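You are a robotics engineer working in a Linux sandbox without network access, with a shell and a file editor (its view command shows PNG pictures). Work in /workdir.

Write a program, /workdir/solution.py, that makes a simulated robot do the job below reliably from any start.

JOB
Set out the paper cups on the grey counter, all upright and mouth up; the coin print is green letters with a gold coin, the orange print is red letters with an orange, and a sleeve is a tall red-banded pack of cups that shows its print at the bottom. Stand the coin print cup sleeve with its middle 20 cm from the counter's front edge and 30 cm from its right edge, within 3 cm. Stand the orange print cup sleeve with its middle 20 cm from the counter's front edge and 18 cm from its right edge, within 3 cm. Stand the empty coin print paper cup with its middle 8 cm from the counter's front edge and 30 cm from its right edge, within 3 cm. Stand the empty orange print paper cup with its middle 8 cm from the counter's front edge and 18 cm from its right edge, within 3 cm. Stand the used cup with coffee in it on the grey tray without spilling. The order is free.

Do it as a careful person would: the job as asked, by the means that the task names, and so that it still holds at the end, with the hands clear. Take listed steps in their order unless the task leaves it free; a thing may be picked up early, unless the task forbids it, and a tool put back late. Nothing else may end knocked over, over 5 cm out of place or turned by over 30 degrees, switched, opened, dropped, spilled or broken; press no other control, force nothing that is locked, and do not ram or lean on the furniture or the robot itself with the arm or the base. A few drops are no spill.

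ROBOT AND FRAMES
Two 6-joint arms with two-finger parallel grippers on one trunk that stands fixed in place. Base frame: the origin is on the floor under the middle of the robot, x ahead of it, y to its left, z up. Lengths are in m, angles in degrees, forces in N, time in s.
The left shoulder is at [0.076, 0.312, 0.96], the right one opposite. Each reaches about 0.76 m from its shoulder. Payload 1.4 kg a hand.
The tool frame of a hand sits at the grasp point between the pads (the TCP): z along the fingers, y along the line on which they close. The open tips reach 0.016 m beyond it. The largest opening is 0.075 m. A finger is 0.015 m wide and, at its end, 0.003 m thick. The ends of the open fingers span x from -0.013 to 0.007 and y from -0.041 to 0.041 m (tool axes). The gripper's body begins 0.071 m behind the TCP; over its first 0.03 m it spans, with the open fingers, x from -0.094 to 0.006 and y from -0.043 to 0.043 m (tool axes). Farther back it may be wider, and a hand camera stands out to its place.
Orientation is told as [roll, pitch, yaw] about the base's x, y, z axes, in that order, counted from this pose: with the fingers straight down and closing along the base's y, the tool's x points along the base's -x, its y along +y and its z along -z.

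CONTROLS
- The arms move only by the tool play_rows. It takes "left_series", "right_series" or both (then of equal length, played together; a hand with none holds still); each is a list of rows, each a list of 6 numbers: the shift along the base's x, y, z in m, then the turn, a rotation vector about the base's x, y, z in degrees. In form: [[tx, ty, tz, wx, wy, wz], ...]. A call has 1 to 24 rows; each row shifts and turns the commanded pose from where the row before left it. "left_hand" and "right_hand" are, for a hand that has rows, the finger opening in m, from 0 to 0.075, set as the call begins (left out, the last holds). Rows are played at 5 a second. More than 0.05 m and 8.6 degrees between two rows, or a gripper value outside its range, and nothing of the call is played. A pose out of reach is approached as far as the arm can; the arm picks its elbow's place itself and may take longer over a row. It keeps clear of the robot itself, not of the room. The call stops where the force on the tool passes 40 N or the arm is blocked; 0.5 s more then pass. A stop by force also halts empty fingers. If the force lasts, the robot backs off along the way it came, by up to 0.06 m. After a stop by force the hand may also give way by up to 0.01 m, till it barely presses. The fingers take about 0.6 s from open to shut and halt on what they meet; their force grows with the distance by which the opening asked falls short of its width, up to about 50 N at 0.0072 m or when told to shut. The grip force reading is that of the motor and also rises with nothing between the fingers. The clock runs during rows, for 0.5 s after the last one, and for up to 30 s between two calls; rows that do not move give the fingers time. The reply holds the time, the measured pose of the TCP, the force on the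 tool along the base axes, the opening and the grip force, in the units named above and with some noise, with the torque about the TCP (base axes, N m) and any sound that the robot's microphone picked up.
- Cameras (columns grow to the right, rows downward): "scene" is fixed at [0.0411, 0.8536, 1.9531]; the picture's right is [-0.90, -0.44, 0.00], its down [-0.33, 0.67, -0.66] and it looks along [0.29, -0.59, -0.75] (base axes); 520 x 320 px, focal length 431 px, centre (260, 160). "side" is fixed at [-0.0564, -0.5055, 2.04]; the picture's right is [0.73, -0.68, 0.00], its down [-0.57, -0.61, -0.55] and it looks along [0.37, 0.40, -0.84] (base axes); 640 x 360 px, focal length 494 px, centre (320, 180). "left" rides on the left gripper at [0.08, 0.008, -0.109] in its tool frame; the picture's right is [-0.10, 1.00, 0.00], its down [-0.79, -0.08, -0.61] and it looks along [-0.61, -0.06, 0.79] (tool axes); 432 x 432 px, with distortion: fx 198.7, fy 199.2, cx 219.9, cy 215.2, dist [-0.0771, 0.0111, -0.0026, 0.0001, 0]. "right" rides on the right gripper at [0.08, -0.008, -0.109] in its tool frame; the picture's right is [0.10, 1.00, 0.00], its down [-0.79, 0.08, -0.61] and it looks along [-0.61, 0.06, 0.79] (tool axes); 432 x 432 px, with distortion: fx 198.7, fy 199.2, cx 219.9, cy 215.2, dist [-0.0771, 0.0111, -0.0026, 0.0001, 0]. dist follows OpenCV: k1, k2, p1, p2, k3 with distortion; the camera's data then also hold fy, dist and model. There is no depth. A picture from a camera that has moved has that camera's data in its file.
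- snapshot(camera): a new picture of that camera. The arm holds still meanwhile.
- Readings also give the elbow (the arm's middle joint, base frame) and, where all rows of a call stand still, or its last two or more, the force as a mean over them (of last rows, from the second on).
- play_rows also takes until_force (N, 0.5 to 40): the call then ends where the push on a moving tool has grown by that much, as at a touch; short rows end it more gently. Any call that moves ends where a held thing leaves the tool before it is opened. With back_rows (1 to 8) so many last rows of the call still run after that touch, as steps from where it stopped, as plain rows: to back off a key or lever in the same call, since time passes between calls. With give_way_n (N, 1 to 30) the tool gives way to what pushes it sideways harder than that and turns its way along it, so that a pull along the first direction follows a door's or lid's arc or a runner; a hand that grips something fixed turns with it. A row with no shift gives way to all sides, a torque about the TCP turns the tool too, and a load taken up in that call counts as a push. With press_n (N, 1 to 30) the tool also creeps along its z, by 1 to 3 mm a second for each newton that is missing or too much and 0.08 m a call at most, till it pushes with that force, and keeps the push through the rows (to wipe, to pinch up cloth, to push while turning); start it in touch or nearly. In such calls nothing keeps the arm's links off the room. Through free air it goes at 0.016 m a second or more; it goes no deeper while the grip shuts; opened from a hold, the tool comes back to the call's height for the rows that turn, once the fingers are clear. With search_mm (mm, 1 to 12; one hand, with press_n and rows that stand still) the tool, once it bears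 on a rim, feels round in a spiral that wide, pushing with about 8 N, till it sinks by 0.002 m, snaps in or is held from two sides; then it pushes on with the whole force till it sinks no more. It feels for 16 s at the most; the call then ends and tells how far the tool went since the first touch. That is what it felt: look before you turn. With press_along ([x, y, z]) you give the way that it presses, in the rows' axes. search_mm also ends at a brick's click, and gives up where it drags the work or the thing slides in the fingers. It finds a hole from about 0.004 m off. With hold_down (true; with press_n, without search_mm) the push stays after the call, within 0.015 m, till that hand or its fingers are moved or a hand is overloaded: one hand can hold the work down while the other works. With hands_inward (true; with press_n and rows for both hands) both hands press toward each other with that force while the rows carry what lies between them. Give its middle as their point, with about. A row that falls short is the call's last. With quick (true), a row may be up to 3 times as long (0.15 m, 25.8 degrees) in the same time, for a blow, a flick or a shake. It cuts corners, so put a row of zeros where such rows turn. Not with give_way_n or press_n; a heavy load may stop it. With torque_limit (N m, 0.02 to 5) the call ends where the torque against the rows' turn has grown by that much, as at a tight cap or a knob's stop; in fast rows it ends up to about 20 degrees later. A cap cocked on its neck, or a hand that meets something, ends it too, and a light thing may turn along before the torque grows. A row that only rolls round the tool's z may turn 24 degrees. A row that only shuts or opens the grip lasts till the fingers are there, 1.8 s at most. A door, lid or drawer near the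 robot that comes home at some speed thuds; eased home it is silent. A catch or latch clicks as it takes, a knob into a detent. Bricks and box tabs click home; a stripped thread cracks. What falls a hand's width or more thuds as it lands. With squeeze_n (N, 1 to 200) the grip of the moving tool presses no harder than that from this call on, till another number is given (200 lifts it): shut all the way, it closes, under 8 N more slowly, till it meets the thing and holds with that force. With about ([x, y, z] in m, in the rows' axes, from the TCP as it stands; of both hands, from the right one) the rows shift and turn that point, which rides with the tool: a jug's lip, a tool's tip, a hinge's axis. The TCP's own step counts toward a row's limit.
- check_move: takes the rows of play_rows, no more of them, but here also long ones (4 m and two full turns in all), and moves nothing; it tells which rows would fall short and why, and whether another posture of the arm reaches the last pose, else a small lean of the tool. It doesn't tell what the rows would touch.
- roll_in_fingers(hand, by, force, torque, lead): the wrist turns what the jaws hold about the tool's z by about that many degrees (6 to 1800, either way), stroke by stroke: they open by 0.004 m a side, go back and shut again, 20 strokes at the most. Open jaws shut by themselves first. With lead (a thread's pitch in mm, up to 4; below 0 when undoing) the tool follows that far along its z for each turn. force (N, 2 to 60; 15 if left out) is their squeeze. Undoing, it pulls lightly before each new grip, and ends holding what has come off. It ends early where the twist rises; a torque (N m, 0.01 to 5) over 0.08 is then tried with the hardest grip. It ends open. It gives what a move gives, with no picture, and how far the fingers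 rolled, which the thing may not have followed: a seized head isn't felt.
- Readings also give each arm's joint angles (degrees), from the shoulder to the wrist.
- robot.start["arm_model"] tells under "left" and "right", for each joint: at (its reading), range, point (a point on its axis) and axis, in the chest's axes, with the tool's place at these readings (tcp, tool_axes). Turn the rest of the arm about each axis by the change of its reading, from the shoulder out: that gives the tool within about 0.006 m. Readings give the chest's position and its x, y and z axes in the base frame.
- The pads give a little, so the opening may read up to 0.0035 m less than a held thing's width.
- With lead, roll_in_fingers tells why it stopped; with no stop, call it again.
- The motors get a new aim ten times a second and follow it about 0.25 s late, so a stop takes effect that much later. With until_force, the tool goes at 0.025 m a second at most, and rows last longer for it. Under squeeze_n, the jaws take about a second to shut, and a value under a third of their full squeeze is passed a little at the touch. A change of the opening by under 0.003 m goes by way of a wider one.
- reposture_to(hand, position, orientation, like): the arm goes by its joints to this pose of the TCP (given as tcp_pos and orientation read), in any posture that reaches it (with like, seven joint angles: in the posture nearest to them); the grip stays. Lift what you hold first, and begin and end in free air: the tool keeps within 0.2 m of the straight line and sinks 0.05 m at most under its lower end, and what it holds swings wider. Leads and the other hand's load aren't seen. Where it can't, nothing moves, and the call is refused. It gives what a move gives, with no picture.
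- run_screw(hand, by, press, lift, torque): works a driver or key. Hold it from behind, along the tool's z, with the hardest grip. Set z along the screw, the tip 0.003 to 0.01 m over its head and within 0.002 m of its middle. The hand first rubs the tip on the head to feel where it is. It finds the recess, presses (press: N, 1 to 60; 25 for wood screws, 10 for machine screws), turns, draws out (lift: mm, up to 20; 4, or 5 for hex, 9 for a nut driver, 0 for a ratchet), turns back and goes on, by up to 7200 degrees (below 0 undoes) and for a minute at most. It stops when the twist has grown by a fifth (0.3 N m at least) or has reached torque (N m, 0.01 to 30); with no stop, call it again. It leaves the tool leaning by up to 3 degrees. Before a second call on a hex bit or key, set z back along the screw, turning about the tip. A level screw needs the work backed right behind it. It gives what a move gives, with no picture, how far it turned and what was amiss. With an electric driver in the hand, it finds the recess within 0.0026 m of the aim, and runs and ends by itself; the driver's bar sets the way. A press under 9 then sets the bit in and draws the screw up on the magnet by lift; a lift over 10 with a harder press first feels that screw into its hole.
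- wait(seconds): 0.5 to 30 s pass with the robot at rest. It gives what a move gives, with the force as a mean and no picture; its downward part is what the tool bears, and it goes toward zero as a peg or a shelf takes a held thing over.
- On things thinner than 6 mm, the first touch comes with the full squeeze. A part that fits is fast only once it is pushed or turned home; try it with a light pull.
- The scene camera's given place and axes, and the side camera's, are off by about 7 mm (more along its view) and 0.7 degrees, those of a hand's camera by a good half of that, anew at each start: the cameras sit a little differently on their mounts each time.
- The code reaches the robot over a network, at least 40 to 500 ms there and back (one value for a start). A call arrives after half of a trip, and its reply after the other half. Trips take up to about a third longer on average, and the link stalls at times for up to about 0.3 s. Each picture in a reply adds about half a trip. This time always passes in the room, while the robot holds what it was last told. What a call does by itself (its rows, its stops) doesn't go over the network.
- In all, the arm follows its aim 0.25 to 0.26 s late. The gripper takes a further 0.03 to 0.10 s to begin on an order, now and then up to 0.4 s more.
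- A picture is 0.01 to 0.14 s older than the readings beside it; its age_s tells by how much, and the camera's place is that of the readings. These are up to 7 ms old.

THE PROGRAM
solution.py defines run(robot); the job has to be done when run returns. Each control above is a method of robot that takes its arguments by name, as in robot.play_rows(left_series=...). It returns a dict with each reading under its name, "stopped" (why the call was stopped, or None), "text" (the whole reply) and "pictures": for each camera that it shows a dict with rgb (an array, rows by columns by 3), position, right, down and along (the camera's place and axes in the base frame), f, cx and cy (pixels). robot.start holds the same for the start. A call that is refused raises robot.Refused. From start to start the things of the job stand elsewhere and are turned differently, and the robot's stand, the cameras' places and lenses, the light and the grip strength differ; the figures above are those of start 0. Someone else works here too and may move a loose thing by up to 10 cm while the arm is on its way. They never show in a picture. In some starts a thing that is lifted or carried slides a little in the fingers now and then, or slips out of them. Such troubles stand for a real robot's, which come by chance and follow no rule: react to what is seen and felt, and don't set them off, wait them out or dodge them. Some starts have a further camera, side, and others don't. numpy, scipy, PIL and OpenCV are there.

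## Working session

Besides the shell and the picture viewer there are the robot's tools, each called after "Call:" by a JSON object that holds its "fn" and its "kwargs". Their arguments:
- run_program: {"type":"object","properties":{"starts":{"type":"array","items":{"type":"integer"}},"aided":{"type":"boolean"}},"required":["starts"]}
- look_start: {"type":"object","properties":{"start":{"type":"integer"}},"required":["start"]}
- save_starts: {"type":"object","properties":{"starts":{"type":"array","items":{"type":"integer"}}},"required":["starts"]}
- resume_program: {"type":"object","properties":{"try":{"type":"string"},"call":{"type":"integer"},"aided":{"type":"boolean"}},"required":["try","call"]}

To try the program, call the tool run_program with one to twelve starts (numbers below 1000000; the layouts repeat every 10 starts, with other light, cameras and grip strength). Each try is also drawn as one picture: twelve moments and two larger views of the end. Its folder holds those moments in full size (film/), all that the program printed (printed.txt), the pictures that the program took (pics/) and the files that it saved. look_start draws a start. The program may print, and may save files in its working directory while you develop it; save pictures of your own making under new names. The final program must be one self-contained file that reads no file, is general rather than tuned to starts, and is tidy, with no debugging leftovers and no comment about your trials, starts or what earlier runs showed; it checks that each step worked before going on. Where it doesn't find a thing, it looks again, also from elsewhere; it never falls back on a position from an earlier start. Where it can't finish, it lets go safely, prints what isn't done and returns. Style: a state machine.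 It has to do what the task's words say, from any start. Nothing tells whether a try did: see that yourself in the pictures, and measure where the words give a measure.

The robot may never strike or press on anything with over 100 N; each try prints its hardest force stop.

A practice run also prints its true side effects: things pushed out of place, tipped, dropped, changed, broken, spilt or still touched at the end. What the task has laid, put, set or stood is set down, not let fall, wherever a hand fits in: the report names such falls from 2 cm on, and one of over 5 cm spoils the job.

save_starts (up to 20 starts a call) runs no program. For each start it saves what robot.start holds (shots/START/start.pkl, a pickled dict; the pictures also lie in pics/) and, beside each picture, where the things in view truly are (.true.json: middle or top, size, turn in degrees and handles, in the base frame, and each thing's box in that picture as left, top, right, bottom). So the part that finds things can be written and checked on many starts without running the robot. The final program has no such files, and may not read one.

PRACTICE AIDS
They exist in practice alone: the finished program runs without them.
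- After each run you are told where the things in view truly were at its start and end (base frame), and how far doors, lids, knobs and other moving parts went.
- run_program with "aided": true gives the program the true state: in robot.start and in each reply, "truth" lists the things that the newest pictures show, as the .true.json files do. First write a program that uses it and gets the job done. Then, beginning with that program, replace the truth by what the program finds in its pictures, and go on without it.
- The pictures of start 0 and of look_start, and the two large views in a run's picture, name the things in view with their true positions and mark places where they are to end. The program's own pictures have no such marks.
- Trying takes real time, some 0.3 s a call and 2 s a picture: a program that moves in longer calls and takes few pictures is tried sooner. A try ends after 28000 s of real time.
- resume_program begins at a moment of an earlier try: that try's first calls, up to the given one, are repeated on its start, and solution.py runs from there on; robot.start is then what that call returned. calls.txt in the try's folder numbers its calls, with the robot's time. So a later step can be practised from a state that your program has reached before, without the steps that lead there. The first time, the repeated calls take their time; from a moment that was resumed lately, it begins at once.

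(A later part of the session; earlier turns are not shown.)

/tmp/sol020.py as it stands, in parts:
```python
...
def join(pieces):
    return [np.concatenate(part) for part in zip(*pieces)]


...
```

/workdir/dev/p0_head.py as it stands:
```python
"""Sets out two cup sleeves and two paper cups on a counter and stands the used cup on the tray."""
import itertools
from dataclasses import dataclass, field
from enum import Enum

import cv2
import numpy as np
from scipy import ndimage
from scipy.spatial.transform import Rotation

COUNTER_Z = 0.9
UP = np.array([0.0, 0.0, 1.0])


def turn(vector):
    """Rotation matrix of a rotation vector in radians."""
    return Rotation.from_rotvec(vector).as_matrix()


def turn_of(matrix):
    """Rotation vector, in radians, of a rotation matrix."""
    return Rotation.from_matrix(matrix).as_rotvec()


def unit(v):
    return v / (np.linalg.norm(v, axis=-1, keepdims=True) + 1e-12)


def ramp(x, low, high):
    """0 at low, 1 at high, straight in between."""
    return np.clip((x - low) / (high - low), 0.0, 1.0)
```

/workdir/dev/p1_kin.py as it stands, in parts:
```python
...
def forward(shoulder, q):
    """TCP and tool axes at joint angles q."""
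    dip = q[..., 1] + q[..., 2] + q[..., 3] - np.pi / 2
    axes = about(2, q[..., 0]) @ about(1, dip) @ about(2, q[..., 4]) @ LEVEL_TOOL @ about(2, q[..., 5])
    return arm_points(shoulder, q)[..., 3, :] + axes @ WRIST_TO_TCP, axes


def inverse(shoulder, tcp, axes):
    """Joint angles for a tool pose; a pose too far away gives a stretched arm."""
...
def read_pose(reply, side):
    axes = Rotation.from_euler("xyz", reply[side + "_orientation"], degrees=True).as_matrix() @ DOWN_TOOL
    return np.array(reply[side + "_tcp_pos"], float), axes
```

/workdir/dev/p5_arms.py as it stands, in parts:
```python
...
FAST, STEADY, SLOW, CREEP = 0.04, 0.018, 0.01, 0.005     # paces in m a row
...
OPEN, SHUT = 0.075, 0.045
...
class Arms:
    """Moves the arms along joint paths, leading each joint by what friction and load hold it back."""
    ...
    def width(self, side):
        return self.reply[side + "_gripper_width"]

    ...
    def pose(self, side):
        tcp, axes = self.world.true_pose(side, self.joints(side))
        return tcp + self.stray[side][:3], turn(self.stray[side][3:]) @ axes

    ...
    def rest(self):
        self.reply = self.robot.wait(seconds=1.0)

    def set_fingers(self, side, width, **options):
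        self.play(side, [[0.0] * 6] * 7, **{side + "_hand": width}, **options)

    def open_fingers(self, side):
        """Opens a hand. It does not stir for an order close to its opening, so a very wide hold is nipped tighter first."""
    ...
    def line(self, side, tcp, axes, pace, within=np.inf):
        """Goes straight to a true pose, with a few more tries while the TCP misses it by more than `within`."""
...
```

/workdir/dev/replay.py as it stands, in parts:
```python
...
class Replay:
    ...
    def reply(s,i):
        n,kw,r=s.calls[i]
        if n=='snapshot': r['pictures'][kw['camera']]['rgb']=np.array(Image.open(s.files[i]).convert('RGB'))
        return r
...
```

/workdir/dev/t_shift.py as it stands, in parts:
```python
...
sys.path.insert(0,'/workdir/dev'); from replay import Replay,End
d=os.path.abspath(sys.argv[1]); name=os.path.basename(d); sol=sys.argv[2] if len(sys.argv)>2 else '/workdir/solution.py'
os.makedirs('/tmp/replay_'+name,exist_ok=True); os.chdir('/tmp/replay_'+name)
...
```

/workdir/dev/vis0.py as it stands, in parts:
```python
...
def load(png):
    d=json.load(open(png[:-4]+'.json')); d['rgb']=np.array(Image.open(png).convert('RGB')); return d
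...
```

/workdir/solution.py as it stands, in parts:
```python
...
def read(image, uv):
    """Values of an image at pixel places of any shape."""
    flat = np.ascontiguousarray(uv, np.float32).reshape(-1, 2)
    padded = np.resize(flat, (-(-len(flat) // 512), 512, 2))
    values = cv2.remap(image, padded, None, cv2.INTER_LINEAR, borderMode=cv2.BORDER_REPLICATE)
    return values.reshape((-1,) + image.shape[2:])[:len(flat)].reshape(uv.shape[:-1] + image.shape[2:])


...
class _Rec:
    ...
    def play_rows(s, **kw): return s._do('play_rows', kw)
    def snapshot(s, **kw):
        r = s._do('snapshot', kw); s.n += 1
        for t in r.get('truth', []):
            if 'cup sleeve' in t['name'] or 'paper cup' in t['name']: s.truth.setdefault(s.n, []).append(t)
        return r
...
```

```bash
cd /workdir; cat > dev/t_poly.py <<'E'
import sys,pickle,numpy as np
sys.path.insert(0,'/workdir')
rows=[]
for d in sys.argv[1:]:
    try: start,calls=pickle.load(open(d+'/rec.pkl','rb'))
    except Exception as e: continue
    last={}
    for i,(n,k,r) in enumerate(calls):
        for t in r.get('truth',[]):
            if 'sleeve' in t['name']: last[t['name']]=t
        if k.get('squeeze_n')==20 and last:
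            side='left' if 'left_hand' in k else 'right'
            tcp=np.array(r[side+'_tcp_pos']); o=r[side+'_orientation']
            t=min(last.values(),key=lambda t:np.linalg.norm(np.array(t['centre'][:2])-tcp[:2]))
            print(d[5:],side[0],t['name'][:6],'w %.1f'%(1000*r[side+'_gripper_width']),'F',r[side+'_grasp_force'],'ori',o,'turn',t.get('turn',t.get('yaw')),t['size'])
print(t)
E
python3 dev/t_poly.py runs/01[59]_* runs/02* | cut -c1-260
python3 - <<'E'
import pickle
start,calls=pickle.load(open('/workdir/runs/021_start48/rec.pkl','rb'))
for i in range(203,224):
    n,k,r=calls[i]
    T=[t for t in r.get('truth',[]) if 'coin print cup sleeve' in t['name']]
    print(i+1,n,k.get('camera'),r.get('left_tcp_pos'),r.get('left_gripper_width'),r.get('left_grasp_force'),[(t['centre'],t.get('tilt'),t.get('turn',t.get('yaw'))) for t in T])
E
```

```text
015_start25 r coin p w 72.1 F 18.3 ori [1.8, -69.3, 22.4] turn 17.0 [0.075, 0.075, 0.203]
015_start25 r orange w 70.7 F 17.6 ori [17.7, -73.0, 29.5] turn 1.0 [0.075, 0.075, 0.21]
015_start27 r coin p w 70.4 F 16.9 ori [-1.1, -72.5, 32.9] turn 15.0 [0.075, 0.075, 0.203]
015_start27 r coin p w 71.8 F 17.0 ori [-8.4, -72.2, 17.7] turn 14.0 [0.075, 0.075, 0.203]
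015_start27 r orange w 70.6 F 16.1 ori [7.9, -74.6, 38.8] turn -148.0 [0.075, 0.075, 0.21]
015_start28 r coin p w 72.5 F 15.7 ori [2.5, -80.0, 43.6] turn 48.0 [0.075, 0.075, 0.203]
015_start28 r orange w 72.7 F 16.0 ori [-6.1, -78.3, 59.3] turn -96.0 [0.075, 0.075, 0.21]
015_start28 r orange w 72.7 F 15.3 ori [-0.3, -79.8, 23.8] turn -101.0 [0.075, 0.075, 0.21]
015_start30 r orange w 70.4 F 16.0 ori [7.8, -66.7, 45.3] turn -107.0 [0.075, 0.075, 0.21]
015_start30 l coin p w 71.5 F 17.9 ori [-7.7, -81.5, -21.9] turn -82.0 [0.075, 0.075, 0.203]
015_start33 r coin p w 71.8 F 19.0 ori [-1.2, -79.4, 37.8] turn -90.0 [0.075, 0.075, 0.203]
015_start33 r orange w 71.6 F 18.5 ori [-9.2, -77.8, 61.3] turn -105.0 [0.075, 0.075, 0.21]
015_start35 r coin p w 71.9 F 17.8 ori [1.8, -69.8, 22.4] turn 21.0 [0.075, 0.075, 0.203]
015_start35 r orange w 70.5 F 17.7 ori [20.1, -72.3, 27.2] turn 1.0 [0.075, 0.075, 0.21]
015_start37 r coin p w 70.3 F 17.3 ori [-0.9, -72.4, 33.1] turn 15.0 [0.075, 0.075, 0.203]
015_start37 r orange w 70.2 F 17.3 ori [8.5, -75.1, 39.1] turn -148.0 [0.075, 0.075, 0.21]
015_start39 r coin p w 72.2 F 17.4 ori [5.7, -74.6, 23.7] turn -93.0 [0.075, 0.075, 0.203]
015_start39 r orange w 72.9 F 16.1 ori [12.2, -74.6, 39.8] turn 172.0 [0.075, 0.075, 0.21]
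019_start31 r coin p w 71.7 F 16.0 ori [-20.4, -80.0, 79.7] turn -156.0 [0.075, 0.075, 0.203]
019_start31 r orange w 72.1 F 16.5 ori [-22.5, -77.2, 74.0] turn -44.0 [0.075, 0.075, 0.21]
019_start32 r coin p w 71.9 F 16.5 ori [-7.5, -75.8, 50.5] turn 38.0 [0.075, 0.075, 0.203]
019_start32 r orange w 72.6 F 16.4 ori [-9.3, -75.7, 52.8] turn -109.0 [0.075, 0.075, 0.21]
019_start34 r coin p w 71.8 F 16.4 ori [3.1, -70.9, 5.7] turn -115.0 [0.075, 0.075, 0.203]
019_start34 r orange w 71.8 F 16.3 ori [0.2, -77.8, 45.5] turn -144.0 [0.075, 0.075, 0.21]
019_start36 l coin p w 72.2 F 16.9 ori [4.5, -78.0, 33.0] turn 160.0 [0.075, 0.075, 0.203]
019_start36 r orange w 71.4 F 15.5 ori [-2.9, -74.7, 63.2] turn -5.0 [0.075, 0.075, 0.21]
019_start38 r coin p w 72.7 F 15.8 ori [21.7, -77.3, -35.5] turn 49.0 [0.075, 0.075, 0.203]
019_start38 r orange w 72.5 F 15.5 ori [-9.2, -78.3, 61.8] turn -99.0 [0.075, 0.075, 0.21]
019_start39 r coin p w 71.9 F 16.6 ori [5.5, -74.2, 23.7] turn -91.0 [0.075, 0.075, 0.203]
019_start39 r orange w 73.0 F 15.7 ori [12.9, -74.5, 39.5] turn 171.0 [0.075, 0.075, 0.21]
019_start41 r coin p w 72.3 F 16.5 ori [-16.0, -79.8, 74.9] turn -154.0 [0.075, 0.075, 0.203]
019_start41 r orange w 72.5 F 16.5 ori [-18.7, -77.2, 69.9] turn -42.0 [0.075, 0.075, 0.21]
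019_start49 r coin p w 72.6 F 16.9 ori [6.8, -74.6, 21.8] turn -90.0 [0.075, 0.075, 0.203]
019_start49 r orange w 72.5 F 15.9 ori [14.6, -74.7, 37.1] turn 172.0 [0.075, 0.075, 0.21]
020_start40 r orange w 71.2 F 17.4 ori [7.3, -66.9, 45.4] turn -104.0 [0.075, 0.075, 0.21]
020_start40 l coin p w 70.7 F 16.7 ori [-6.2, -82.1, -24.3] turn -79.0 [0.075, 0.075, 0.203]
020_start43 r coin p w 71.1 F 18.2 ori [0.7, -79.4, 36.8] turn -92.0 [0.075, 0.075, 0.203]
020_start43 r orange w 71.7 F 15.9 ori [-10.3, -77.8, 62.6] turn -106.0 [0.075, 0.075, 0.21]
020_start44 r coin p w 72.1 F 15.8 ori [3.5, -70.2, 5.4] turn -113.0 [0.075, 0.075, 0.203]
020_start44 r orange w 72.5 F 16.2 ori [1.5, -77.2, 37.1] turn -143.0 [0.075, 0.075, 0.21]
020_start46 l coin p w 72.2 F 16.6 ori [3.1, -78.7, 34.2] turn 162.0 [0.075, 0.075, 0.203]
020_start46 r orange w 71.2 F 17.6 ori [0.3, -74.0, 59.7] turn -5.0 [0.075, 0.075, 0.21]
020_start47 r coin p w 70.4 F 16.9 ori [-4.5, -65.2, 13.2] turn 15.0 [0.075, 0.075, 0.203]
020_start47 r orange w 70.7 F 16.6 ori [9.3, -74.7, 36.9] turn -147.0 [0.075, 0.075, 0.21]
021_start42 r orange w 71.7 F 17.9 ori [-7.7, -68.2, 51.6] turn -107.0 [0.075, 0.075, 0.21]
021_start42 r orange w 69.8 F 17.1 ori [-6.6, -69.3, 4.8] turn -108.0 [0.075, 0.075, 0.21]
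021_start42 r coin p w 69.5 F 17.1 ori [-5.6, -70.3, -3.5] turn 39.0 [0.075, 0.075, 0.203]
021_start42 r orange w 70.0 F 16.4 ori [-7.8, -68.7, 28.4] turn -108.0 [0.075, 0.075, 0.21]
021_start45 r coin p w 72.6 F 16.6 ori [1.0, -69.5, 23.0] turn 17.0 [0.075, 0.075, 0.203]
021_start45 r orange w 70.5 F 17.7 ori [7.3, -64.0, 16.9] turn 0.0 [0.075, 0.075, 0.21]
021_start45 r orange w 70.5 F 18.5 ori [2.7, -69.8, 13.7] turn 1.0 [0.075, 0.075, 0.21]
021_start50 r orange w 71.7 F 18.4 ori [13.1, -74.2, 39.6] turn -104.0 [0.075, 0.075, 0.21]
021_start50 l coin p w 71.9 F 18.0 ori [-6.3, -81.6, -23.7] turn -81.0 [0.075, 0.075, 0.203]
021_start51 r orange w 71.8 F 16.7 ori [-15.7, -72.0, 59.5] turn -44.0 [0.075, 0.075, 0.21]
021_start53 r coin p w 71.8 F 18.8 ori [-1.0, -79.1, 37.8] turn -90.0 [0.075, 0.075, 0.203]
021_start53 r orange w 71.8 F 16.4 ori [-9.6, -78.0, 61.2] turn -105.0 [0.075, 0.075, 0.21]
{'name': 'orange print cup sleeve', 'centre': [0.547, -0.199, 1.005], 'size': [0.075, 0.075, 0.21], 'yaw': -90.0, 'tilt': 0, 'foot_top_z': [0.9, 1.11]}
204 snapshot scene None None None [([0.675, -0.031, 1.002], 0, 48.0)]
205 play_rows None [0.6409, -0.0131, 0.9663] 0.0747 0.0 [([0.675, -0.031, 1.002], 0, 48.0)]
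206 snapshot left None None None [([0.675, -0.031, 1.002], 0, 48.0)]
207 snapshot scene None None None [([0.675, -0.031, 1.002], 0, 48.0)]
208 play_rows None [0.6542, -0.0178, 0.9657] 0.0747 0.0 [([0.675, -0.031, 1.002], 0, 48.0)]
209 play_rows None [0.667, -0.0213, 0.9666] 0.0747 0.0 [([0.675, -0.031, 1.002], 0, 48.0)]
210 play_rows None [0.6782, -0.0241, 0.9685] 0.0744 0.4 [([0.682, -0.034, 1.003], 3, 45.0)]
211 snapshot left None None None [([0.682, -0.034, 1.003], 3, 45.0)]
212 snapshot scene None None None [([0.682, -0.034, 1.003], 3, 45.0)]
213 play_rows None [0.6851, -0.0259, 0.9699] 0.0744 0.5 [([0.69, -0.036, 1.004], 8, 45.0)]
214 snapshot left None None None [([0.69, -0.036, 1.004], 8, 45.0)]
215 snapshot scene None None None [([0.69, -0.036, 1.004], 8, 45.0)]
216 play_rows None [0.6916, -0.0284, 0.9706] 0.0744 0.5 [([0.698, -0.039, 1.005], 12, 45.0)]
217 snapshot left None None None [([0.698, -0.039, 1.005], 12, 45.0)]
218 snapshot scene None None None [([0.698, -0.039, 1.005], 13, 45.0)]
219 play_rows None [0.6817, -0.0241, 0.9669] 0.0744 0.4 [([0.687, -0.031, 1.004], 6, 45.0)]
220 play_rows None [0.6671, -0.0197, 0.9679] 0.0744 0.9 [([0.67, -0.025, 1.004], 5, 45.0)]
221 play_rows None [0.6392, -0.0139, 0.9773] 0.0744 0.5 [([0.639, -0.018, 1.013], 13, 45.0)]
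222 snapshot left None None None [([0.639, -0.018, 1.013], 13, 45.0)]
223 snapshot scene None None None [([0.639, -0.018, 1.013], 13, 45.0)]
224 play_rows None [0.2322, 0.3145, 1.1374] 0.0744 0.0 [([0.19, 0.413, 0.036], 90, -128.0)]
```

```bash
cd /workdir; cat > dev/t_jam.py <<'E'
import sys,pickle,numpy as np
from scipy.spatial.transform import Rotation
for d in sys.argv[1:]:
    try: start,calls=pickle.load(open(d+'/rec.pkl','rb'))
    except Exception as e: continue
    last={}; cap={'left':200,'right':200}
    for i,(n,k,r) in enumerate(calls):
        for t in r.get('truth',[]):
            if 'sleeve' in t['name']: last[t['name']]=t
        if k.get('squeeze_n'):
            side='left' if 'left_hand' in k else 'right'
            if k['squeeze_n']==20 and last:
                tcp=np.array(r[side+'_tcp_pos']); R=Rotation.from_euler('xyz',r[side+'_orientation'],degrees=True).as_matrix()@np.diag([-1,1,-1.])
                head=np.degrees(np.arctan2(-R[0,1],R[1,1]))
                t=min(last.values(),key=lambda t:np.linalg.norm(np.array(t['centre'][:2])-tcp[:2]))
                pre=[c[2] for c in calls[:i] if c[0]=='play_rows'][-6:]
                j=next((j for j in range(i+1,len(calls)) if calls[j][1].get(side+'_hand')==0.075),None)
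                post=[c[2] for c in calls[j:] if c[0]=='play_rows'][:5] if j else []
                f=lambda L:' '.join('%.1f'%x[side+'_grasp_force'] for x in L)+' w'+'/'.join(sorted(set('%.1f'%(1000*x[side+'_gripper_width']) for x in L)))
                print('%-11s'%d[5:],side[0],t['name'][0],'cap %3d'%cap[side],'rel %4.0f'%((t['yaw']-head)%180),'w %.1f'%(1000*r[side+'_gripper_width']),'| pre',f(pre),'| post',f(post))
            cap[side]=k['squeeze_n']
E
python3 dev/t_jam.py runs/01[59]_* runs/02* | sort -k7,7n
```

```text
015_start28 r c cap   3 rel    2 w 72.5 | pre 0.0 0.1 0.1 0.0 0.0 0.0 w74.9 | post 0.2 0.1 0.1 0.0 0.2 w75.2
015_start27 r c cap  20 rel    4 w 71.8 | pre 0.0 0.0 0.1 0.0 0.0 0.0 w75.3 | post 0.0 0.1 0.1 0.0 0.2 w74.7
020_start47 r c cap   3 rel    6 w 70.4 | pre 0.1 0.0 0.0 0.0 0.2 0.1 w74.9 | post 0.0 0.2 0.2 0.1 0.0 w74.9
015_start30 r o cap   3 rel   21 w 70.4 | pre 0.0 0.1 0.0 0.1 0.0 0.1 w75.0 | post 0.0 0.1 0.0 0.1 0.0 w74.8
020_start43 r o cap  20 rel   21 w 71.7 | pre 0.1 0.1 0.0 0.1 0.1 0.1 w75.3 | post 0.0 0.1 0.1 0.2 0.0 w75.0
015_start33 r o cap  20 rel   23 w 71.6 | pre 0.1 0.1 0.0 0.0 0.2 0.1 w75.3 | post 0.1 0.1 0.0 0.1 0.0 w75.2
021_start53 r o cap  20 rel   23 w 71.8 | pre 0.0 0.1 0.1 0.1 0.0 0.1 w74.9 | post 0.0 0.1 0.0 0.1 0.0 w75.0
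020_start40 r o cap   3 rel   24 w 71.2 | pre 0.0 0.1 0.0 0.0 0.2 0.2 w74.7 | post 0.1 0.0 0.1 0.1 0.0 w75.1
021_start50 r o cap   3 rel   24 w 71.7 | pre 0.1 0.0 0.0 0.1 0.1 0.0 w75.0/75.1 | post 0.1 0.0 0.0 0.1 0.1 w74.9
019_start32 r o cap  20 rel   27 w 72.6 | pre 0.1 0.2 0.1 0.0 0.1 0.0 w75.1 | post 0.1 0.0 0.1 0.1 0.1 w75.0
019_start38 r o cap   3 rel   28 w 72.5 | pre 0.0 0.1 0.1 0.0 0.0 0.1 w74.9 | post 0.0 0.0 0.0 0.1 0.0 w75.0
021_start42 r o cap   3 rel   29 w 71.7 | pre 0.0 0.1 0.0 0.0 0.1 0.0 w74.9 | post 0.0 0.1 0.0 0.1 0.1 w74.9
015_start28 r o cap  20 rel   31 w 72.7 | pre 0.0 0.0 0.2 0.1 0.0 0.0 w75.2 | post 0.1 0.1 0.1 0.0 0.2 w75.1
021_start42 r c cap  20 rel   48 w 69.5 | pre 0.0 0.1 0.1 0.1 0.0 0.0 w75.1 | post 0.0 0.1 0.1 0.1 0.0 w75.3
020_start43 r c cap   3 rel   51 w 71.1 | pre 0.0 0.0 0.1 0.0 0.0 0.4 w74.7 | post 0.0 0.1 0.1 0.1 0.0 w75.3
021_start42 r o cap   3 rel   51 w 70.0 | pre 0.0 0.1 0.0 0.2 0.0 0.0 w74.8 | post 0.0 0.0 0.0 0.0 0.1 w74.8
015_start33 r c cap   3 rel   53 w 71.8 | pre 0.1 0.1 0.1 0.0 0.1 0.4 w74.7/74.9 | post 0.0 0.1 0.0 0.0 0.0 w75.3
021_start53 r c cap   3 rel   53 w 71.8 | pre 0.1 0.0 0.0 0.1 0.1 0.0 w75.0 | post 0.0 0.0 0.1 0.1 0.1 w74.9
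015_start28 r o cap  20 rel   55 w 72.7 | pre 0.0 0.1 0.1 0.1 0.0 0.0 w75.1 | post 0.1 0.0 0.1 0.2 0.1 w75.0
019_start34 r c cap   3 rel   56 w 71.8 | pre 0.1 0.0 0.0 0.0 0.0 0.1 w74.8 | post 0.1 0.1 0.1 0.1 0.1 w74.6
015_start39 r c cap   3 rel   58 w 72.2 | pre 0.1 0.1 0.1 0.1 0.0 0.7 w74.7/74.8 | post 0.2 0.0 0.1 0.0 0.0 w75.0
020_start44 r c cap 200 rel   58 w 72.1 | pre 0.0 0.0 0.1 0.1 0.1 0.0 w74.7 | post 0.1 0.0 0.1 0.1 0.2 w74.9
019_start39 r c cap   3 rel   60 w 71.9 | pre 0.0 0.1 0.0 0.0 0.1 0.5 w74.6/74.7 | post 0.0 0.0 0.1 0.1 0.1 w75.2
019_start49 r c cap   3 rel   62 w 72.6 | pre 0.0 0.1 0.1 0.1 0.0 0.1 w75.0 | post 17.4 17.6 18.4 20.3 0.1 w71.9/72.5/72.6/75.0
019_start38 r c cap 200 rel   63 w 72.7 | pre 0.0 0.1 0.1 0.1 0.0 0.3 w75.4 | post 0.0 0.0 0.0 0.0 0.1 w74.9
021_start42 r o cap  20 rel   73 w 69.8 | pre 0.0 0.0 0.0 0.2 0.0 0.1 w74.9 | post 0.0 0.1 0.1 0.1 0.0 w75.1
019_start31 r o cap  20 rel   84 w 72.1 | pre 0.1 0.0 0.0 0.1 0.0 0.0 w75.0 | post 0.0 0.0 0.0 0.1 0.1 w75.1
019_start41 r o cap  20 rel   86 w 72.5 | pre 0.1 0.0 0.0 0.1 0.0 0.0 w75.2 | post 16.7 21.1 0.0 0.1 0.0 w71.9/72.5/74.8
021_start51 r o cap   3 rel   91 w 71.8 | pre 0.1 0.0 0.1 0.0 0.0 0.0 w75.0 | post 0.1 0.0 0.0 0.1 0.2 w75.2
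019_start36 r o cap 200 rel  115 w 71.4 | pre 0.1 0.0 0.0 0.0 0.0 0.0 w75.0 | post 0.0 0.0 0.1 0.0 0.0 w74.9
020_start46 r o cap 200 rel  115 w 71.2 | pre 0.0 0.0 0.0 0.1 0.1 0.0 w75.1 | post 0.0 0.1 0.1 0.1 0.0 w75.2
019_start39 r o cap  20 rel  119 w 73.0 | pre 0.0 0.0 0.0 0.0 0.0 0.1 w75.2 | post 16.0 17.0 0.1 0.2 0.1 w71.4/73.0/74.7
015_start39 r o cap  20 rel  120 w 72.9 | pre 0.0 0.0 0.1 0.0 0.0 0.0 w75.0 | post 16.2 15.9 15.8 15.5 15.3 w72.9
019_start49 r o cap  25 rel  121 w 72.5 | pre 0.0 0.1 0.1 0.0 0.1 0.0 w75.0 | post 16.5 17.3 0.2 0.1 0.0 w71.6/72.5/74.7
019_start36 l c cap   3 rel  123 w 72.2 | pre 0.0 0.0 0.1 0.1 0.1 0.1 w74.8/74.9 | post 16.7 18.4 0.1 0.0 0.0 w71.3/72.2/75.0
020_start46 l c cap   3 rel  125 w 72.2 | pre 0.1 0.0 0.2 0.0 0.0 0.5 w75.0 | post 0.1 0.0 0.1 0.0 0.1 w75.1
015_start30 l c cap   3 rel  128 w 71.5 | pre 0.1 0.0 0.1 0.1 0.1 0.1 w74.8 | post 0.0 0.1 0.0 0.1 0.0 w74.8
021_start50 l c cap   3 rel  129 w 71.9 | pre 0.1 0.1 0.1 0.0 0.1 0.0 w74.9 | post 0.1 0.1 0.1 0.0 0.0 w74.9
020_start40 l c cap   3 rel  131 w 70.7 | pre 0.0 0.1 0.0 0.1 0.0 0.1 w75.0 | post 0.1 0.0 0.1 0.0 0.1 w75.1
015_start25 r o cap  20 rel  135 w 70.7 | pre 0.0 0.1 0.0 0.0 0.0 0.0 w74.9 | post 0.0 0.1 0.1 0.1 0.1 w75.0
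015_start35 r o cap  20 rel  135 w 70.5 | pre 0.1 0.1 0.2 0.0 0.0 0.0 w75.1 | post 0.1 0.0 0.1 0.0 0.0 w74.9
019_start31 r c cap   3 rel  144 w 71.7 | pre 0.1 0.0 0.1 0.1 0.1 0.2 w75.0 | post 0.1 0.0 0.1 0.1 0.1 w75.0
019_start41 r c cap   3 rel  147 w 72.3 | pre 0.1 0.1 0.1 0.0 0.1 0.2 w74.6/74.7 | post 0.0 0.0 0.0 0.1 0.0 w75.2
021_start45 r o cap  20 rel  157 w 70.5 | pre 0.0 0.0 0.0 0.1 0.0 0.1 w75.1 | post 0.1 0.1 0.1 0.1 0.1 w74.7
015_start27 r c cap   3 rel  163 w 70.4 | pre 0.0 0.1 0.1 0.1 0.1 0.1 w74.7 | post 0.1 0.0 0.0 0.0 0.1 w75.3
015_start37 r c cap   3 rel  163 w 70.3 | pre 0.1 0.1 0.1 0.1 0.1 0.0 w75.0 | post 0.0 0.1 0.0 0.0 0.1 w74.9
015_start37 r o cap  20 rel  165 w 70.2 | pre 0.1 0.1 0.0 0.0 0.0 0.0 w74.9 | post 0.3 0.0 0.0 0.1 0.1 w74.4/74.5
021_start45 r o cap  20 rel  165 w 70.5 | pre 0.1 0.1 0.1 0.1 0.0 0.0 w74.7 | post 0.1 0.1 0.1 0.1 0.1 w75.0
015_start27 r o cap  20 rel  166 w 70.6 | pre 0.2 0.0 0.1 0.0 0.2 0.0 w74.7 | post 0.1 0.0 0.1 0.1 0.1 w74.8
020_start47 r o cap   3 rel  167 w 70.7 | pre 0.0 0.1 0.1 0.1 0.1 0.0 w74.8 | post 0.2 0.1 0.0 0.1 0.1 w74.7
019_start34 r o cap   3 rel  170 w 71.8 | pre 0.0 0.0 0.2 0.1 0.0 0.1 w75.0 | post 1.0 0.0 0.0 0.1 0.0 w74.9/75.1
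015_start25 r c cap   3 rel  173 w 72.1 | pre 0.0 0.0 0.0 0.1 0.1 0.1 w74.5 | post 0.0 0.1 0.1 0.0 0.1 w74.9
021_start45 r c cap   3 rel  173 w 72.6 | pre 0.0 0.1 0.1 0.1 0.0 0.0 w74.9 | post 0.0 0.0 0.1 0.0 0.1 w75.1
019_start32 r c cap   3 rel  175 w 71.9 | pre 0.0 0.0 0.1 0.2 0.1 0.4 w74.8 | post 0.1 0.0 0.1 0.1 0.0 w75.1
015_start35 r c cap   3 rel  177 w 71.9 | pre 0.0 0.1 0.0 0.1 0.0 0.1 w74.6/74.7 | post 0.0 0.1 0.0 0.1 0.0 w75.1
020_start44 r o cap   3 rel  178 w 72.5 | pre 0.1 0.0 0.0 0.0 0.0 0.2 w74.9 | post 16.8 21.0 0.2 0.0 0.1 w72.1/72.4/75.0
```

```bash
cd /workdir; python3 - <<'E'
import pickle,numpy as np
start,calls=pickle.load(open('/workdir/runs/021_start48/rec.pkl','rb'))
R={}
for i in (205,208,209,210,213,216,219,220,221):
    n,k,r=calls[i-1]; R[i]=k['left_series']; print(i,len(R[i]),np.sum(R[i],0).round(4))
pickle.dump(R,open('/workdir/dev/rows48.pkl','wb'))
open('/workdir/dev/x5.py','w').write('''import numpy as np
R=%r
def run(robot):
    def show(tag,r):
        T=[t for t in r.get('truth',[]) if 'coin print cup sleeve' in t['name']]
        print(tag,r['left_tcp_pos'],r['left_gripper_width'],r['left_grasp_force'],[(t['centre'],t['tilt'],t['yaw']) for t in T])
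    def go(tag,rows,**k): show(tag,robot.play_rows(left_series=rows,**k))
    Z=[[0.]*6]*7
    robot.snapshot(camera='scene')
    exec(open('/workdir/dev/mode.txt').read()) if 0 else None
    MODE
''' % {k:np.round(v,6).tolist() for k,v in R.items()})
E
sed -n 200,212p runs/021_start48/calls.txt | cut -c1-120
cat > dev/mk5.sh <<'E'
#!/bin/bash
python3 - "$1" <<'P'
import sys
s=open('/workdir/dev/x5.py').read().replace("    exec(open('/workdir/dev/mode.txt').read()) if 0 else None\n",'').replace('    MODE','\n'.join('    '+l for l in sys.argv[1].split('\n')))
open('/workdir/solution.py','w').write(s)
P
E
chmod +x dev/mk5.sh; dev/mk5.sh "go('nip',Z,left_hand=0.068,squeeze_n=200); go('open',Z,left_hand=0.075)
for i in (208,209,210): go(i,R[i])
for i in (219,220,221): go(i,R[i])"; tail -5 solution.py
```

```text
205 9 [ 0.022  -0.0053 -0.0074 -0.573   0.4638 -0.2838]
208 4 [ 0.0136 -0.0036 -0.0004 -0.0321 -0.3803 -0.0568]
209 4 [ 1.280e-02 -3.000e-03  1.000e-04  1.468e-01 -6.930e-02 -6.190e-02]
210 4 [ 0.0118 -0.0029 -0.0003  0.1449  0.0485 -0.0404]
213 2 [ 6.500e-03 -3.000e-04  4.000e-04  4.152e-01  1.955e-01  7.529e-01]
216 3 [ 0.007  -0.0033  0.0011  0.0627  0.1214 -0.5246]
219 8 [-1.3400e-02  4.0000e-04  1.9100e-02 -9.5260e-01 -1.5912e+00  9.0500e-02]
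220 5 [-0.0137  0.0022  0.0062 -0.7064 -0.3924  0.1819]
221 5 [-0.0277  0.0067  0.0103 -0.4781 -0.7764 -0.2195]
200 314.9 s snapshot
201 315.4 s snapshot
202 318.4 s play_rows
203 318.7 s snapshot
204 319.2 s snapshot
205 322.8 s play_rows
206 323.1 s snapshot
207 323.6 s snapshot
208 326.1 s play_rows
209 327.7 s play_rows
210 329.3 s play_rows
211 329.6 s snapshot
212 330.1 s snapshot
    Z=[[0.]*6]*7
    robot.snapshot(camera='scene')
    go('nip',Z,left_hand=0.068,squeeze_n=200); go('open',Z,left_hand=0.075)
    for i in (208,209,210): go(i,R[i])
    for i in (219,220,221): go(i,R[i])
```

Call:
{"fn": "resume_program", "kwargs": {"try": "021_start48", "call": 205, "aided": true}}

```text
start 48: the program ran to its end; ended at 339 s after 9 calls; force stops 0; side effects: none; picture: runs/022_start48/film.png
truly, at the start (base frame, m): orange print paper cup middle [0.551, -0.011, 0.939], turned 81.0 degrees; tray top [0.523, 0.257, 0.904], turned 3.0 degrees; orange print paper cup middle [0.635, -0.159, 0.939], turned 59.0 degrees; service counter top [0.48, 0.39, 0.9], turned -90.0 degrees; coin print paper cup middle [0.448, -0.01, 0.939], turned 101.0 degrees; coin print cup sleeve middle [0.675, -0.031, 1.002], turned 48.0 degrees; orange print cup sleeve middle [0.607, -0.303, 1.005], turned -96.0 degrees; microfibre cloth middle [0.51, 0.619, 0.903], its own corners [[0.345, 0.789, 0.903], [0.343, 0.465, 0.904], [0.666, 0.457, 0.903], [0.668, 0.779, 0.905]], 100% lying open; sorting tray middle [0.523, 0.257, 0.911], turned 3.0 degrees; right stock cupboard door middle [0.394, -0.134, 0.51], turned to 0.0 degrees (shut 0.0, open 108.0); ink pad middle [0.76, -0.301, 0.908], turned -90.0 degrees
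truly, at the end (base frame, m): orange print paper cup middle [0.525, 0.214, 0.943], turned 81.0 degrees; tray top [0.523, 0.257, 0.904], turned 3.0 degrees; orange print paper cup middle [0.432, -0.198, 0.939], turned 118.0 degrees; service counter top [0.48, 0.39, 0.9], turned -90.0 degrees; coin print paper cup middle [0.41, -0.116, 0.939], turned 102.0 degrees; coin print cup sleeve middle [0.676, -0.03, 1.002], turned 44.0 degrees; orange print cup sleeve middle [0.607, -0.303, 1.005], turned -96.0 degrees; rubber stamp middle [0.78, -0.171, 0.939], turned -90.0 degrees; sorting tray middle [0.523, 0.257, 0.911], turned 3.0 degrees; ink pad middle [0.76, -0.301, 0.908], turned -90.0 degrees
truly, parts that move: right stock cupboard door turns from 0 (shut) to 108 (open) degrees: 0 at the start, 0 to 0 on the way, 0 at the end
nip [0.6409, -0.0129, 0.9667] 0.0676 0.0 [([0.675, -0.031, 1.002], 0, 48.0)]
open [0.641, -0.013, 0.9667] 0.0746 0.0 [([0.675, -0.031, 1.002], 0, 48.0)]
208 [0.6535, -0.0172, 0.9651] 0.0746 0.0 [([0.675, -0.031, 1.002], 0, 48.0)]
209 [0.6665, -0.0207, 0.9669] 0.0746 0.1 [([0.675, -0.031, 1.002], 0, 48.0)]
210 [0.678, -0.0237, 0.9682] 0.0747 0.4 [([0.68, -0.033, 1.002], 2, 47.0)]
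219 [0.6676, -0.0206, 0.9685] 0.0743 0.5 [([0.676, -0.03, 1.002], 0, 44.0)]
220 [0.6558, -0.0177, 0.9757] 0.0743 0.0 [([0.676, -0.03, 1.002], 0, 44.0)]
221 [0.6287, -0.0108, 0.9875] 0.0743 0.0 [([0.676, -0.03, 1.002], 0, 44.0)]
```

```bash
cd /workdir; cat > dev/x6.py <<'E'
class _W:
    shoulder={'left':np.array([0.076,0.312,0.96]),'right':np.array([0.076,-0.312,0.96])}
    def true_pose(s,side,q): return forward(s.shoulder[side],q)
    def joints_for(s,side,t,a): return inverse(s.shoulder[side],t,a)
def run(robot):
    np.set_printoptions(precision=1,suppress=True)
    w=_W(); w.shoulder=SH
    A=Arms(robot,w); robot.snapshot(camera='scene')
    def sl():
        t=[t for t in A.reply.get('truth',[]) if 'coin print cup sleeve' in t['name']][0]; return np.array(t['centre']),t['tilt'],t['yaw']
    A.rest(); c0=sl()[0]
    ax0=read_pose(REF,'left')[1]; ahead=unit(np.cross(ax0[:,1],UP)); t0=np.array(REF['left_tcp_pos'])+0.012*ahead-0.0006*UP
    def st(): c,t,y=sl(); return 'w%.1f F%.1f t%d y%d'%(1000*A.width('left'),A.reply['left_grasp_force'],t,y)
    for dip,h,lead in SCAN:
        ax=turn(ax0[:,1]*np.radians(dip-13))@ax0; t=t0+(h-0.082)*UP+(lead+0.011)*ahead+(sl()[0]-c0)*(1,1,0)
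        try:
            A.line('left',t-0.035*ahead+0.004*UP,ax,SLOW,within=0.003)
            for b in (0.022,0.012,0.0): A.line('left',t-b*ahead,ax,CREEP)
            m=A.pose('left')[0]-t; out=['miss',1000*np.array([m@ahead,m@ax[:,1],m[2]]),st()]
            A.set_fingers('left',SHUT,squeeze_n=2); out+=['| 2N',st()]
            A.set_fingers('left',SHUT-0.004,squeeze_n=20); out+=['| 20N',st()]
            A.open_fingers('left'); out+=['| open',st()]
            for b in (0.008,0.02,0.035): A.line('left',t-b*ahead,ax,CREEP)
            print(dip,h,lead,*out,'| back',st())
        except Stopped as e: print(dip,h,lead,'stopped',e)
        if sl()[1]>3: break
E
cat > dev/mk6.sh <<'E'
#!/bin/bash
cd /workdir/dev; cat p0_head.py p1_kin.py p2_view.py p3_world.py p5_arms.py > ../solution.py
python3 - >> ../solution.py <<'P'
import pickle,numpy as np
start,calls=pickle.load(open('/workdir/runs/021_start48/rec.pkl','rb'))
r=calls[208][2]; print('REF=',{k:r[k] for k in ('left_tcp_pos','left_orientation')})
print('SH={'+','.join("'%s':np.array(%s)"%(s,np.add(start['chest position'],[start['arm_model'][s]['point'][0][0],start['arm_model'][s]['point'][0][1],start['arm_model'][s]['point'][1][2]]).tolist()) for s in ('left','right'))+'}')
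P
echo "SCAN=$1" >> ../solution.py; cat x6.py >> ../solution.py; python3 -m py_compile ../solution.py
E
chmod +x dev/mk6.sh; dev/mk6.sh "[(15,.070,-.011),(15,.070,-.006),(17,.066,-.011),(17,.066,-.006),(13,.076,-.011),(20,.062,-.010),(13,.082,-.016),(13,.082,-.011),(13,.095,-.011)]"
```

```text
(no output)
```

Call:
{"fn": "resume_program", "kwargs": {"try": "021_start48", "call": 205, "aided": true}}

```text
start 48: the program ran to its end; ended at 502 s after 93 calls; force stops 0; side effects: none; picture: runs/023_start48/film.png
truly, at the start (base frame, m): orange print paper cup middle [0.551, -0.011, 0.939], turned 81.0 degrees; tray top [0.523, 0.257, 0.904], turned 3.0 degrees; orange print paper cup middle [0.635, -0.159, 0.939], turned 59.0 degrees; service counter top [0.48, 0.39, 0.9], turned -90.0 degrees; coin print paper cup middle [0.448, -0.01, 0.939], turned 101.0 degrees; coin print cup sleeve middle [0.675, -0.031, 1.002], turned 48.0 degrees; orange print cup sleeve middle [0.607, -0.303, 1.005], turned -96.0 degrees; microfibre cloth middle [0.51, 0.619, 0.903], its own corners [[0.345, 0.789, 0.903], [0.343, 0.465, 0.904], [0.666, 0.457, 0.903], [0.668, 0.779, 0.905]], 100% lying open; sorting tray middle [0.523, 0.257, 0.911], turned 3.0 degrees; right stock cupboard door middle [0.394, -0.134, 0.51], turned to 0.0 degrees (shut 0.0, open 108.0); ink pad middle [0.76, -0.301, 0.908], turned -90.0 degrees
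truly, at the end (base frame, m): orange print paper cup middle [0.525, 0.214, 0.943], turned 81.0 degrees; tray top [0.523, 0.257, 0.904], turned 3.0 degrees; orange print paper cup middle [0.432, -0.198, 0.939], turned 118.0 degrees; service counter top [0.48, 0.39, 0.9], turned -90.0 degrees; coin print paper cup middle [0.41, -0.116, 0.939], turned 102.0 degrees; coin print cup sleeve middle [0.667, -0.021, 1.002], turned -8.0 degrees; orange print cup sleeve middle [0.607, -0.303, 1.005], turned -96.0 degrees; rubber stamp middle [0.78, -0.171, 0.939], turned -90.0 degrees; sorting tray middle [0.523, 0.257, 0.911], turned 3.0 degrees; ink pad middle [0.76, -0.301, 0.908], turned -90.0 degrees
truly, parts that move: right stock cupboard door turns from 0 (shut) to 108 (open) degrees: 0 at the start, 0 to 0 on the way, 0 at the end
15 0.07 -0.011 miss [-0.2  0.4 -0.6] w74.7 F0.1 t0 y46 | 2N w72.9 F6.2 t0 y46 | 20N w71.2 F19.7 t0 y46 | open w74.7 F0.1 t0 y46 | back w74.7 F0.1 t0 y43
15 0.07 -0.006 miss [-0.3  0.2 -0.9] w74.7 F0.3 t0 y39 | 2N w73.2 F4.9 t0 y39 | 20N w71.5 F15.5 t0 y39 | open w74.6 F0.1 t0 y39 | back w74.6 F0.1 t0 y32
17 0.066 -0.011 miss [0.2 1.2 0.6] w74.6 F0.0 t0 y31 | 2N w71.3 F3.3 t0 y31 | 20N w69.8 F15.7 t0 y31 | open w74.8 F0.1 t0 y31 | back w74.8 F0.1 t0 y27
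17 0.066 -0.006 miss [-0.6  0.2 -0.3] w74.8 F0.1 t0 y27 | 2N w71.2 F6.3 t0 y27 | 20N w69.6 F18.3 t0 y27 | open w74.9 F0.1 t0 y27 | back w74.9 F0.1 t0 y23
13 0.076 -0.011 miss [-0.1 -0.6  0.5] w74.9 F0.2 t0 y21 | 2N w72.6 F4.6 t0 y21 | 20N w71.7 F15.7 t0 y21 | open w74.3 F0.0 t0 y21 | back w74.3 F0.0 t0 y16
20 0.062 -0.01 miss [ 0.2 -0.2  0.6] w74.3 F0.1 t0 y16 | 2N w71.6 F5.5 t0 y16 | 20N w70.9 F15.6 t0 y16 | open w75.0 F0.0 t0 y16 | back w75.0 F0.1 t0 y16
13 0.082 -0.016 miss [ 0.3  0.5 -0.5] w75.0 F0.0 t0 y14 | 2N w73.1 F5.8 t0 y14 | 20N w71.6 F16.3 t0 y13 | open w74.7 F0.0 t0 y13 | back w74.7 F0.1 t0 y9
13 0.082 -0.011 miss [ 0.6  0.8 -0.3] w74.7 F0.1 t0 y8 | 2N w72.6 F5.1 t0 y8 | 20N w70.9 F17.4 t0 y8 | open w75.2 F0.0 t0 y8 | back w75.2 F0.1 t0 y2
13 0.095 -0.011 miss [ 0.3 -0.6 -0.9] w75.2 F0.1 t0 y2 | 2N w71.0 F5.9 t0 y1 | 20N w69.6 F18.0 t0 y1 | open w74.9 F0.1 t0 y1 | back w74.9 F0.0 t0 y-8
```

```bash
cd /workdir
dev/mk6.sh "[(13,.095,-.011),(13,.10,-.011),(13,.082,-.011),(13,.092,-.011),(13,.105,-.011),(13,.082,-.011),(13,.098,-.008),(13,.088,-.011),(13,.112,-.011),(13,.098,-.011),(13,.082,-.011),(10,.1,-.008)]"
```

```text
(no output)
```

Call:
{"fn": "resume_program", "kwargs": {"try": "021_start48", "call": 205, "aided": true}}

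```text
start 48: the program ran to its end; ended at 563 s after 123 calls; force stops 0; side effects: none; picture: runs/024_start48/film.png
truly, at the start (base frame, m): orange print paper cup middle [0.551, -0.011, 0.939], turned 81.0 degrees; tray top [0.523, 0.257, 0.904], turned 3.0 degrees; orange print paper cup middle [0.635, -0.159, 0.939], turned 59.0 degrees; service counter top [0.48, 0.39, 0.9], turned -90.0 degrees; coin print paper cup middle [0.448, -0.01, 0.939], turned 101.0 degrees; coin print cup sleeve middle [0.675, -0.031, 1.002], turned 48.0 degrees; orange print cup sleeve middle [0.607, -0.303, 1.005], turned -96.0 degrees; microfibre cloth middle [0.51, 0.619, 0.903], its own corners [[0.345, 0.789, 0.903], [0.343, 0.465, 0.904], [0.666, 0.457, 0.903], [0.668, 0.779, 0.905]], 100% lying open; sorting tray middle [0.523, 0.257, 0.911], turned 3.0 degrees; right stock cupboard door middle [0.394, -0.134, 0.51], turned to 0.0 degrees (shut 0.0, open 108.0); ink pad middle [0.76, -0.301, 0.908], turned -90.0 degrees
truly, at the end (base frame, m): orange print paper cup middle [0.525, 0.214, 0.943], turned 81.0 degrees; tray top [0.523, 0.257, 0.904], turned 3.0 degrees; orange print paper cup middle [0.432, -0.198, 0.939], turned 118.0 degrees; service counter top [0.48, 0.39, 0.9], turned -90.0 degrees; coin print paper cup middle [0.41, -0.116, 0.939], turned 102.0 degrees; coin print cup sleeve middle [0.666, -0.021, 1.002], turned -77.0 degrees; orange print cup sleeve middle [0.607, -0.303, 1.005], turned -96.0 degrees; rubber stamp middle [0.78, -0.171, 0.939], turned -90.0 degrees; sorting tray middle [0.523, 0.257, 0.911], turned 3.0 degrees; ink pad middle [0.76, -0.301, 0.908], turned -90.0 degrees
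truly, parts that move: right stock cupboard door turns from 0 (shut) to 108 (open) degrees: 0 at the start, 0 to 0 on the way, 0 at the end; light switch rocker turns from -7 (shut) to 7 (open) degrees: 7 at the start, 7 to 7 on the way, 7 at the end
13 0.095 -0.011 miss [ 0.1  0.6 -0.4] w74.7 F0.0 t0 y41 | 2N w73.2 F5.3 t0 y40 | 20N w71.9 F18.4 t0 y40 | open w75.1 F0.0 t0 y40 | back w75.1 F0.0 t0 y32
13 0.1 -0.011 miss [-0.2 -0.9  0.8] w75.1 F0.1 t0 y26 | 2N w72.3 F2.6 t0 y26 | 20N w71.0 F16.2 t0 y26 | open w75.1 F0.0 t0 y26 | back w75.1 F0.0 t0 y16
13 0.082 -0.011 miss [ 0.1  0.5 -0. ] w75.1 F0.0 t0 y12 | 2N w73.5 F6.2 t0 y12 | 20N w72.0 F18.5 t0 y12 | open w74.9 F0.2 t0 y12 | back w74.9 F0.1 t0 y4
13 0.092 -0.011 miss [0.5 1.  0.1] w74.9 F0.1 t0 y3 | 2N w72.1 F1.5 t0 y3 | 20N w70.4 F15.5 t0 y3 | open w74.9 F0.0 t0 y3 | back w74.9 F0.0 t0 y-1
13 0.105 -0.011 miss [ 0.1 -0.8 -0.1] w74.9 F0.0 t0 y-2 | 2N w71.2 F5.5 t0 y-2 | 20N w70.4 F16.3 t0 y-2 | open w74.9 F0.0 t0 y-2 | back w74.9 F0.1 t0 y-13
13 0.082 -0.011 miss [-0.1  0.5  0.5] w74.9 F0.0 t0 y-16 | 2N w73.3 F6.4 t0 y-16 | 20N w72.4 F15.9 t0 y-16 | open w75.3 F0.0 t0 y-17 | back w75.3 F0.0 t0 y-21
13 0.098 -0.008 miss [ 1.   0.4 -0.6] w75.3 F0.0 t0 y-24 | 2N w72.6 F3.6 t0 y-24 | 20N w71.1 F16.3 t0 y-24 | open w75.0 F0.0 t0 y-24 | back w75.0 F0.1 t0 y-34
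13 0.088 -0.011 miss [-0.2  0.5  1.4] w75.0 F0.1 t0 y-38 | 2N w72.9 F4.9 t0 y-39 | 20N w71.7 F15.1 t0 y-39 | open w74.8 F0.1 t0 y-39 | back w74.8 F0.0 t0 y-42
13 0.112 -0.011 miss [0.2 0.8 0.6] w74.8 F0.4 t0 y-50 | 2N w73.1 F6.0 t0 y-51 | 20N w71.6 F18.2 t0 y-51 | open w75.0 F0.1 t0 y-51 | back w75.0 F0.0 t0 y-56
13 0.098 -0.011 miss [-0.2  0.7 -0.1] w75.0 F0.1 t0 y-57 | 2N w72.4 F1.4 t0 y-57 | 20N w71.0 F15.4 t1 y-57 | open w74.6 F0.1 t0 y-57 | back w74.6 F0.0 t0 y-59
13 0.082 -0.011 miss [0.6 0.4 1.3] w74.6 F0.0 t0 y-59 | 2N w71.4 F4.8 t0 y-59 | 20N w70.4 F15.8 t0 y-59 | open w75.3 F0.1 t0 y-59 | back w75.3 F0.1 t0 y-65
10 0.1 -0.008 miss [ 0.1 -0.4 -0.4] w75.3 F0.0 t0 y-69 | 2N w73.0 F5.2 t0 y-69 | 20N w71.2 F18.3 t0 y-69 | open w75.0 F0.1 t0 y-69 | back w75.0 F0.1 t0 y-77
```

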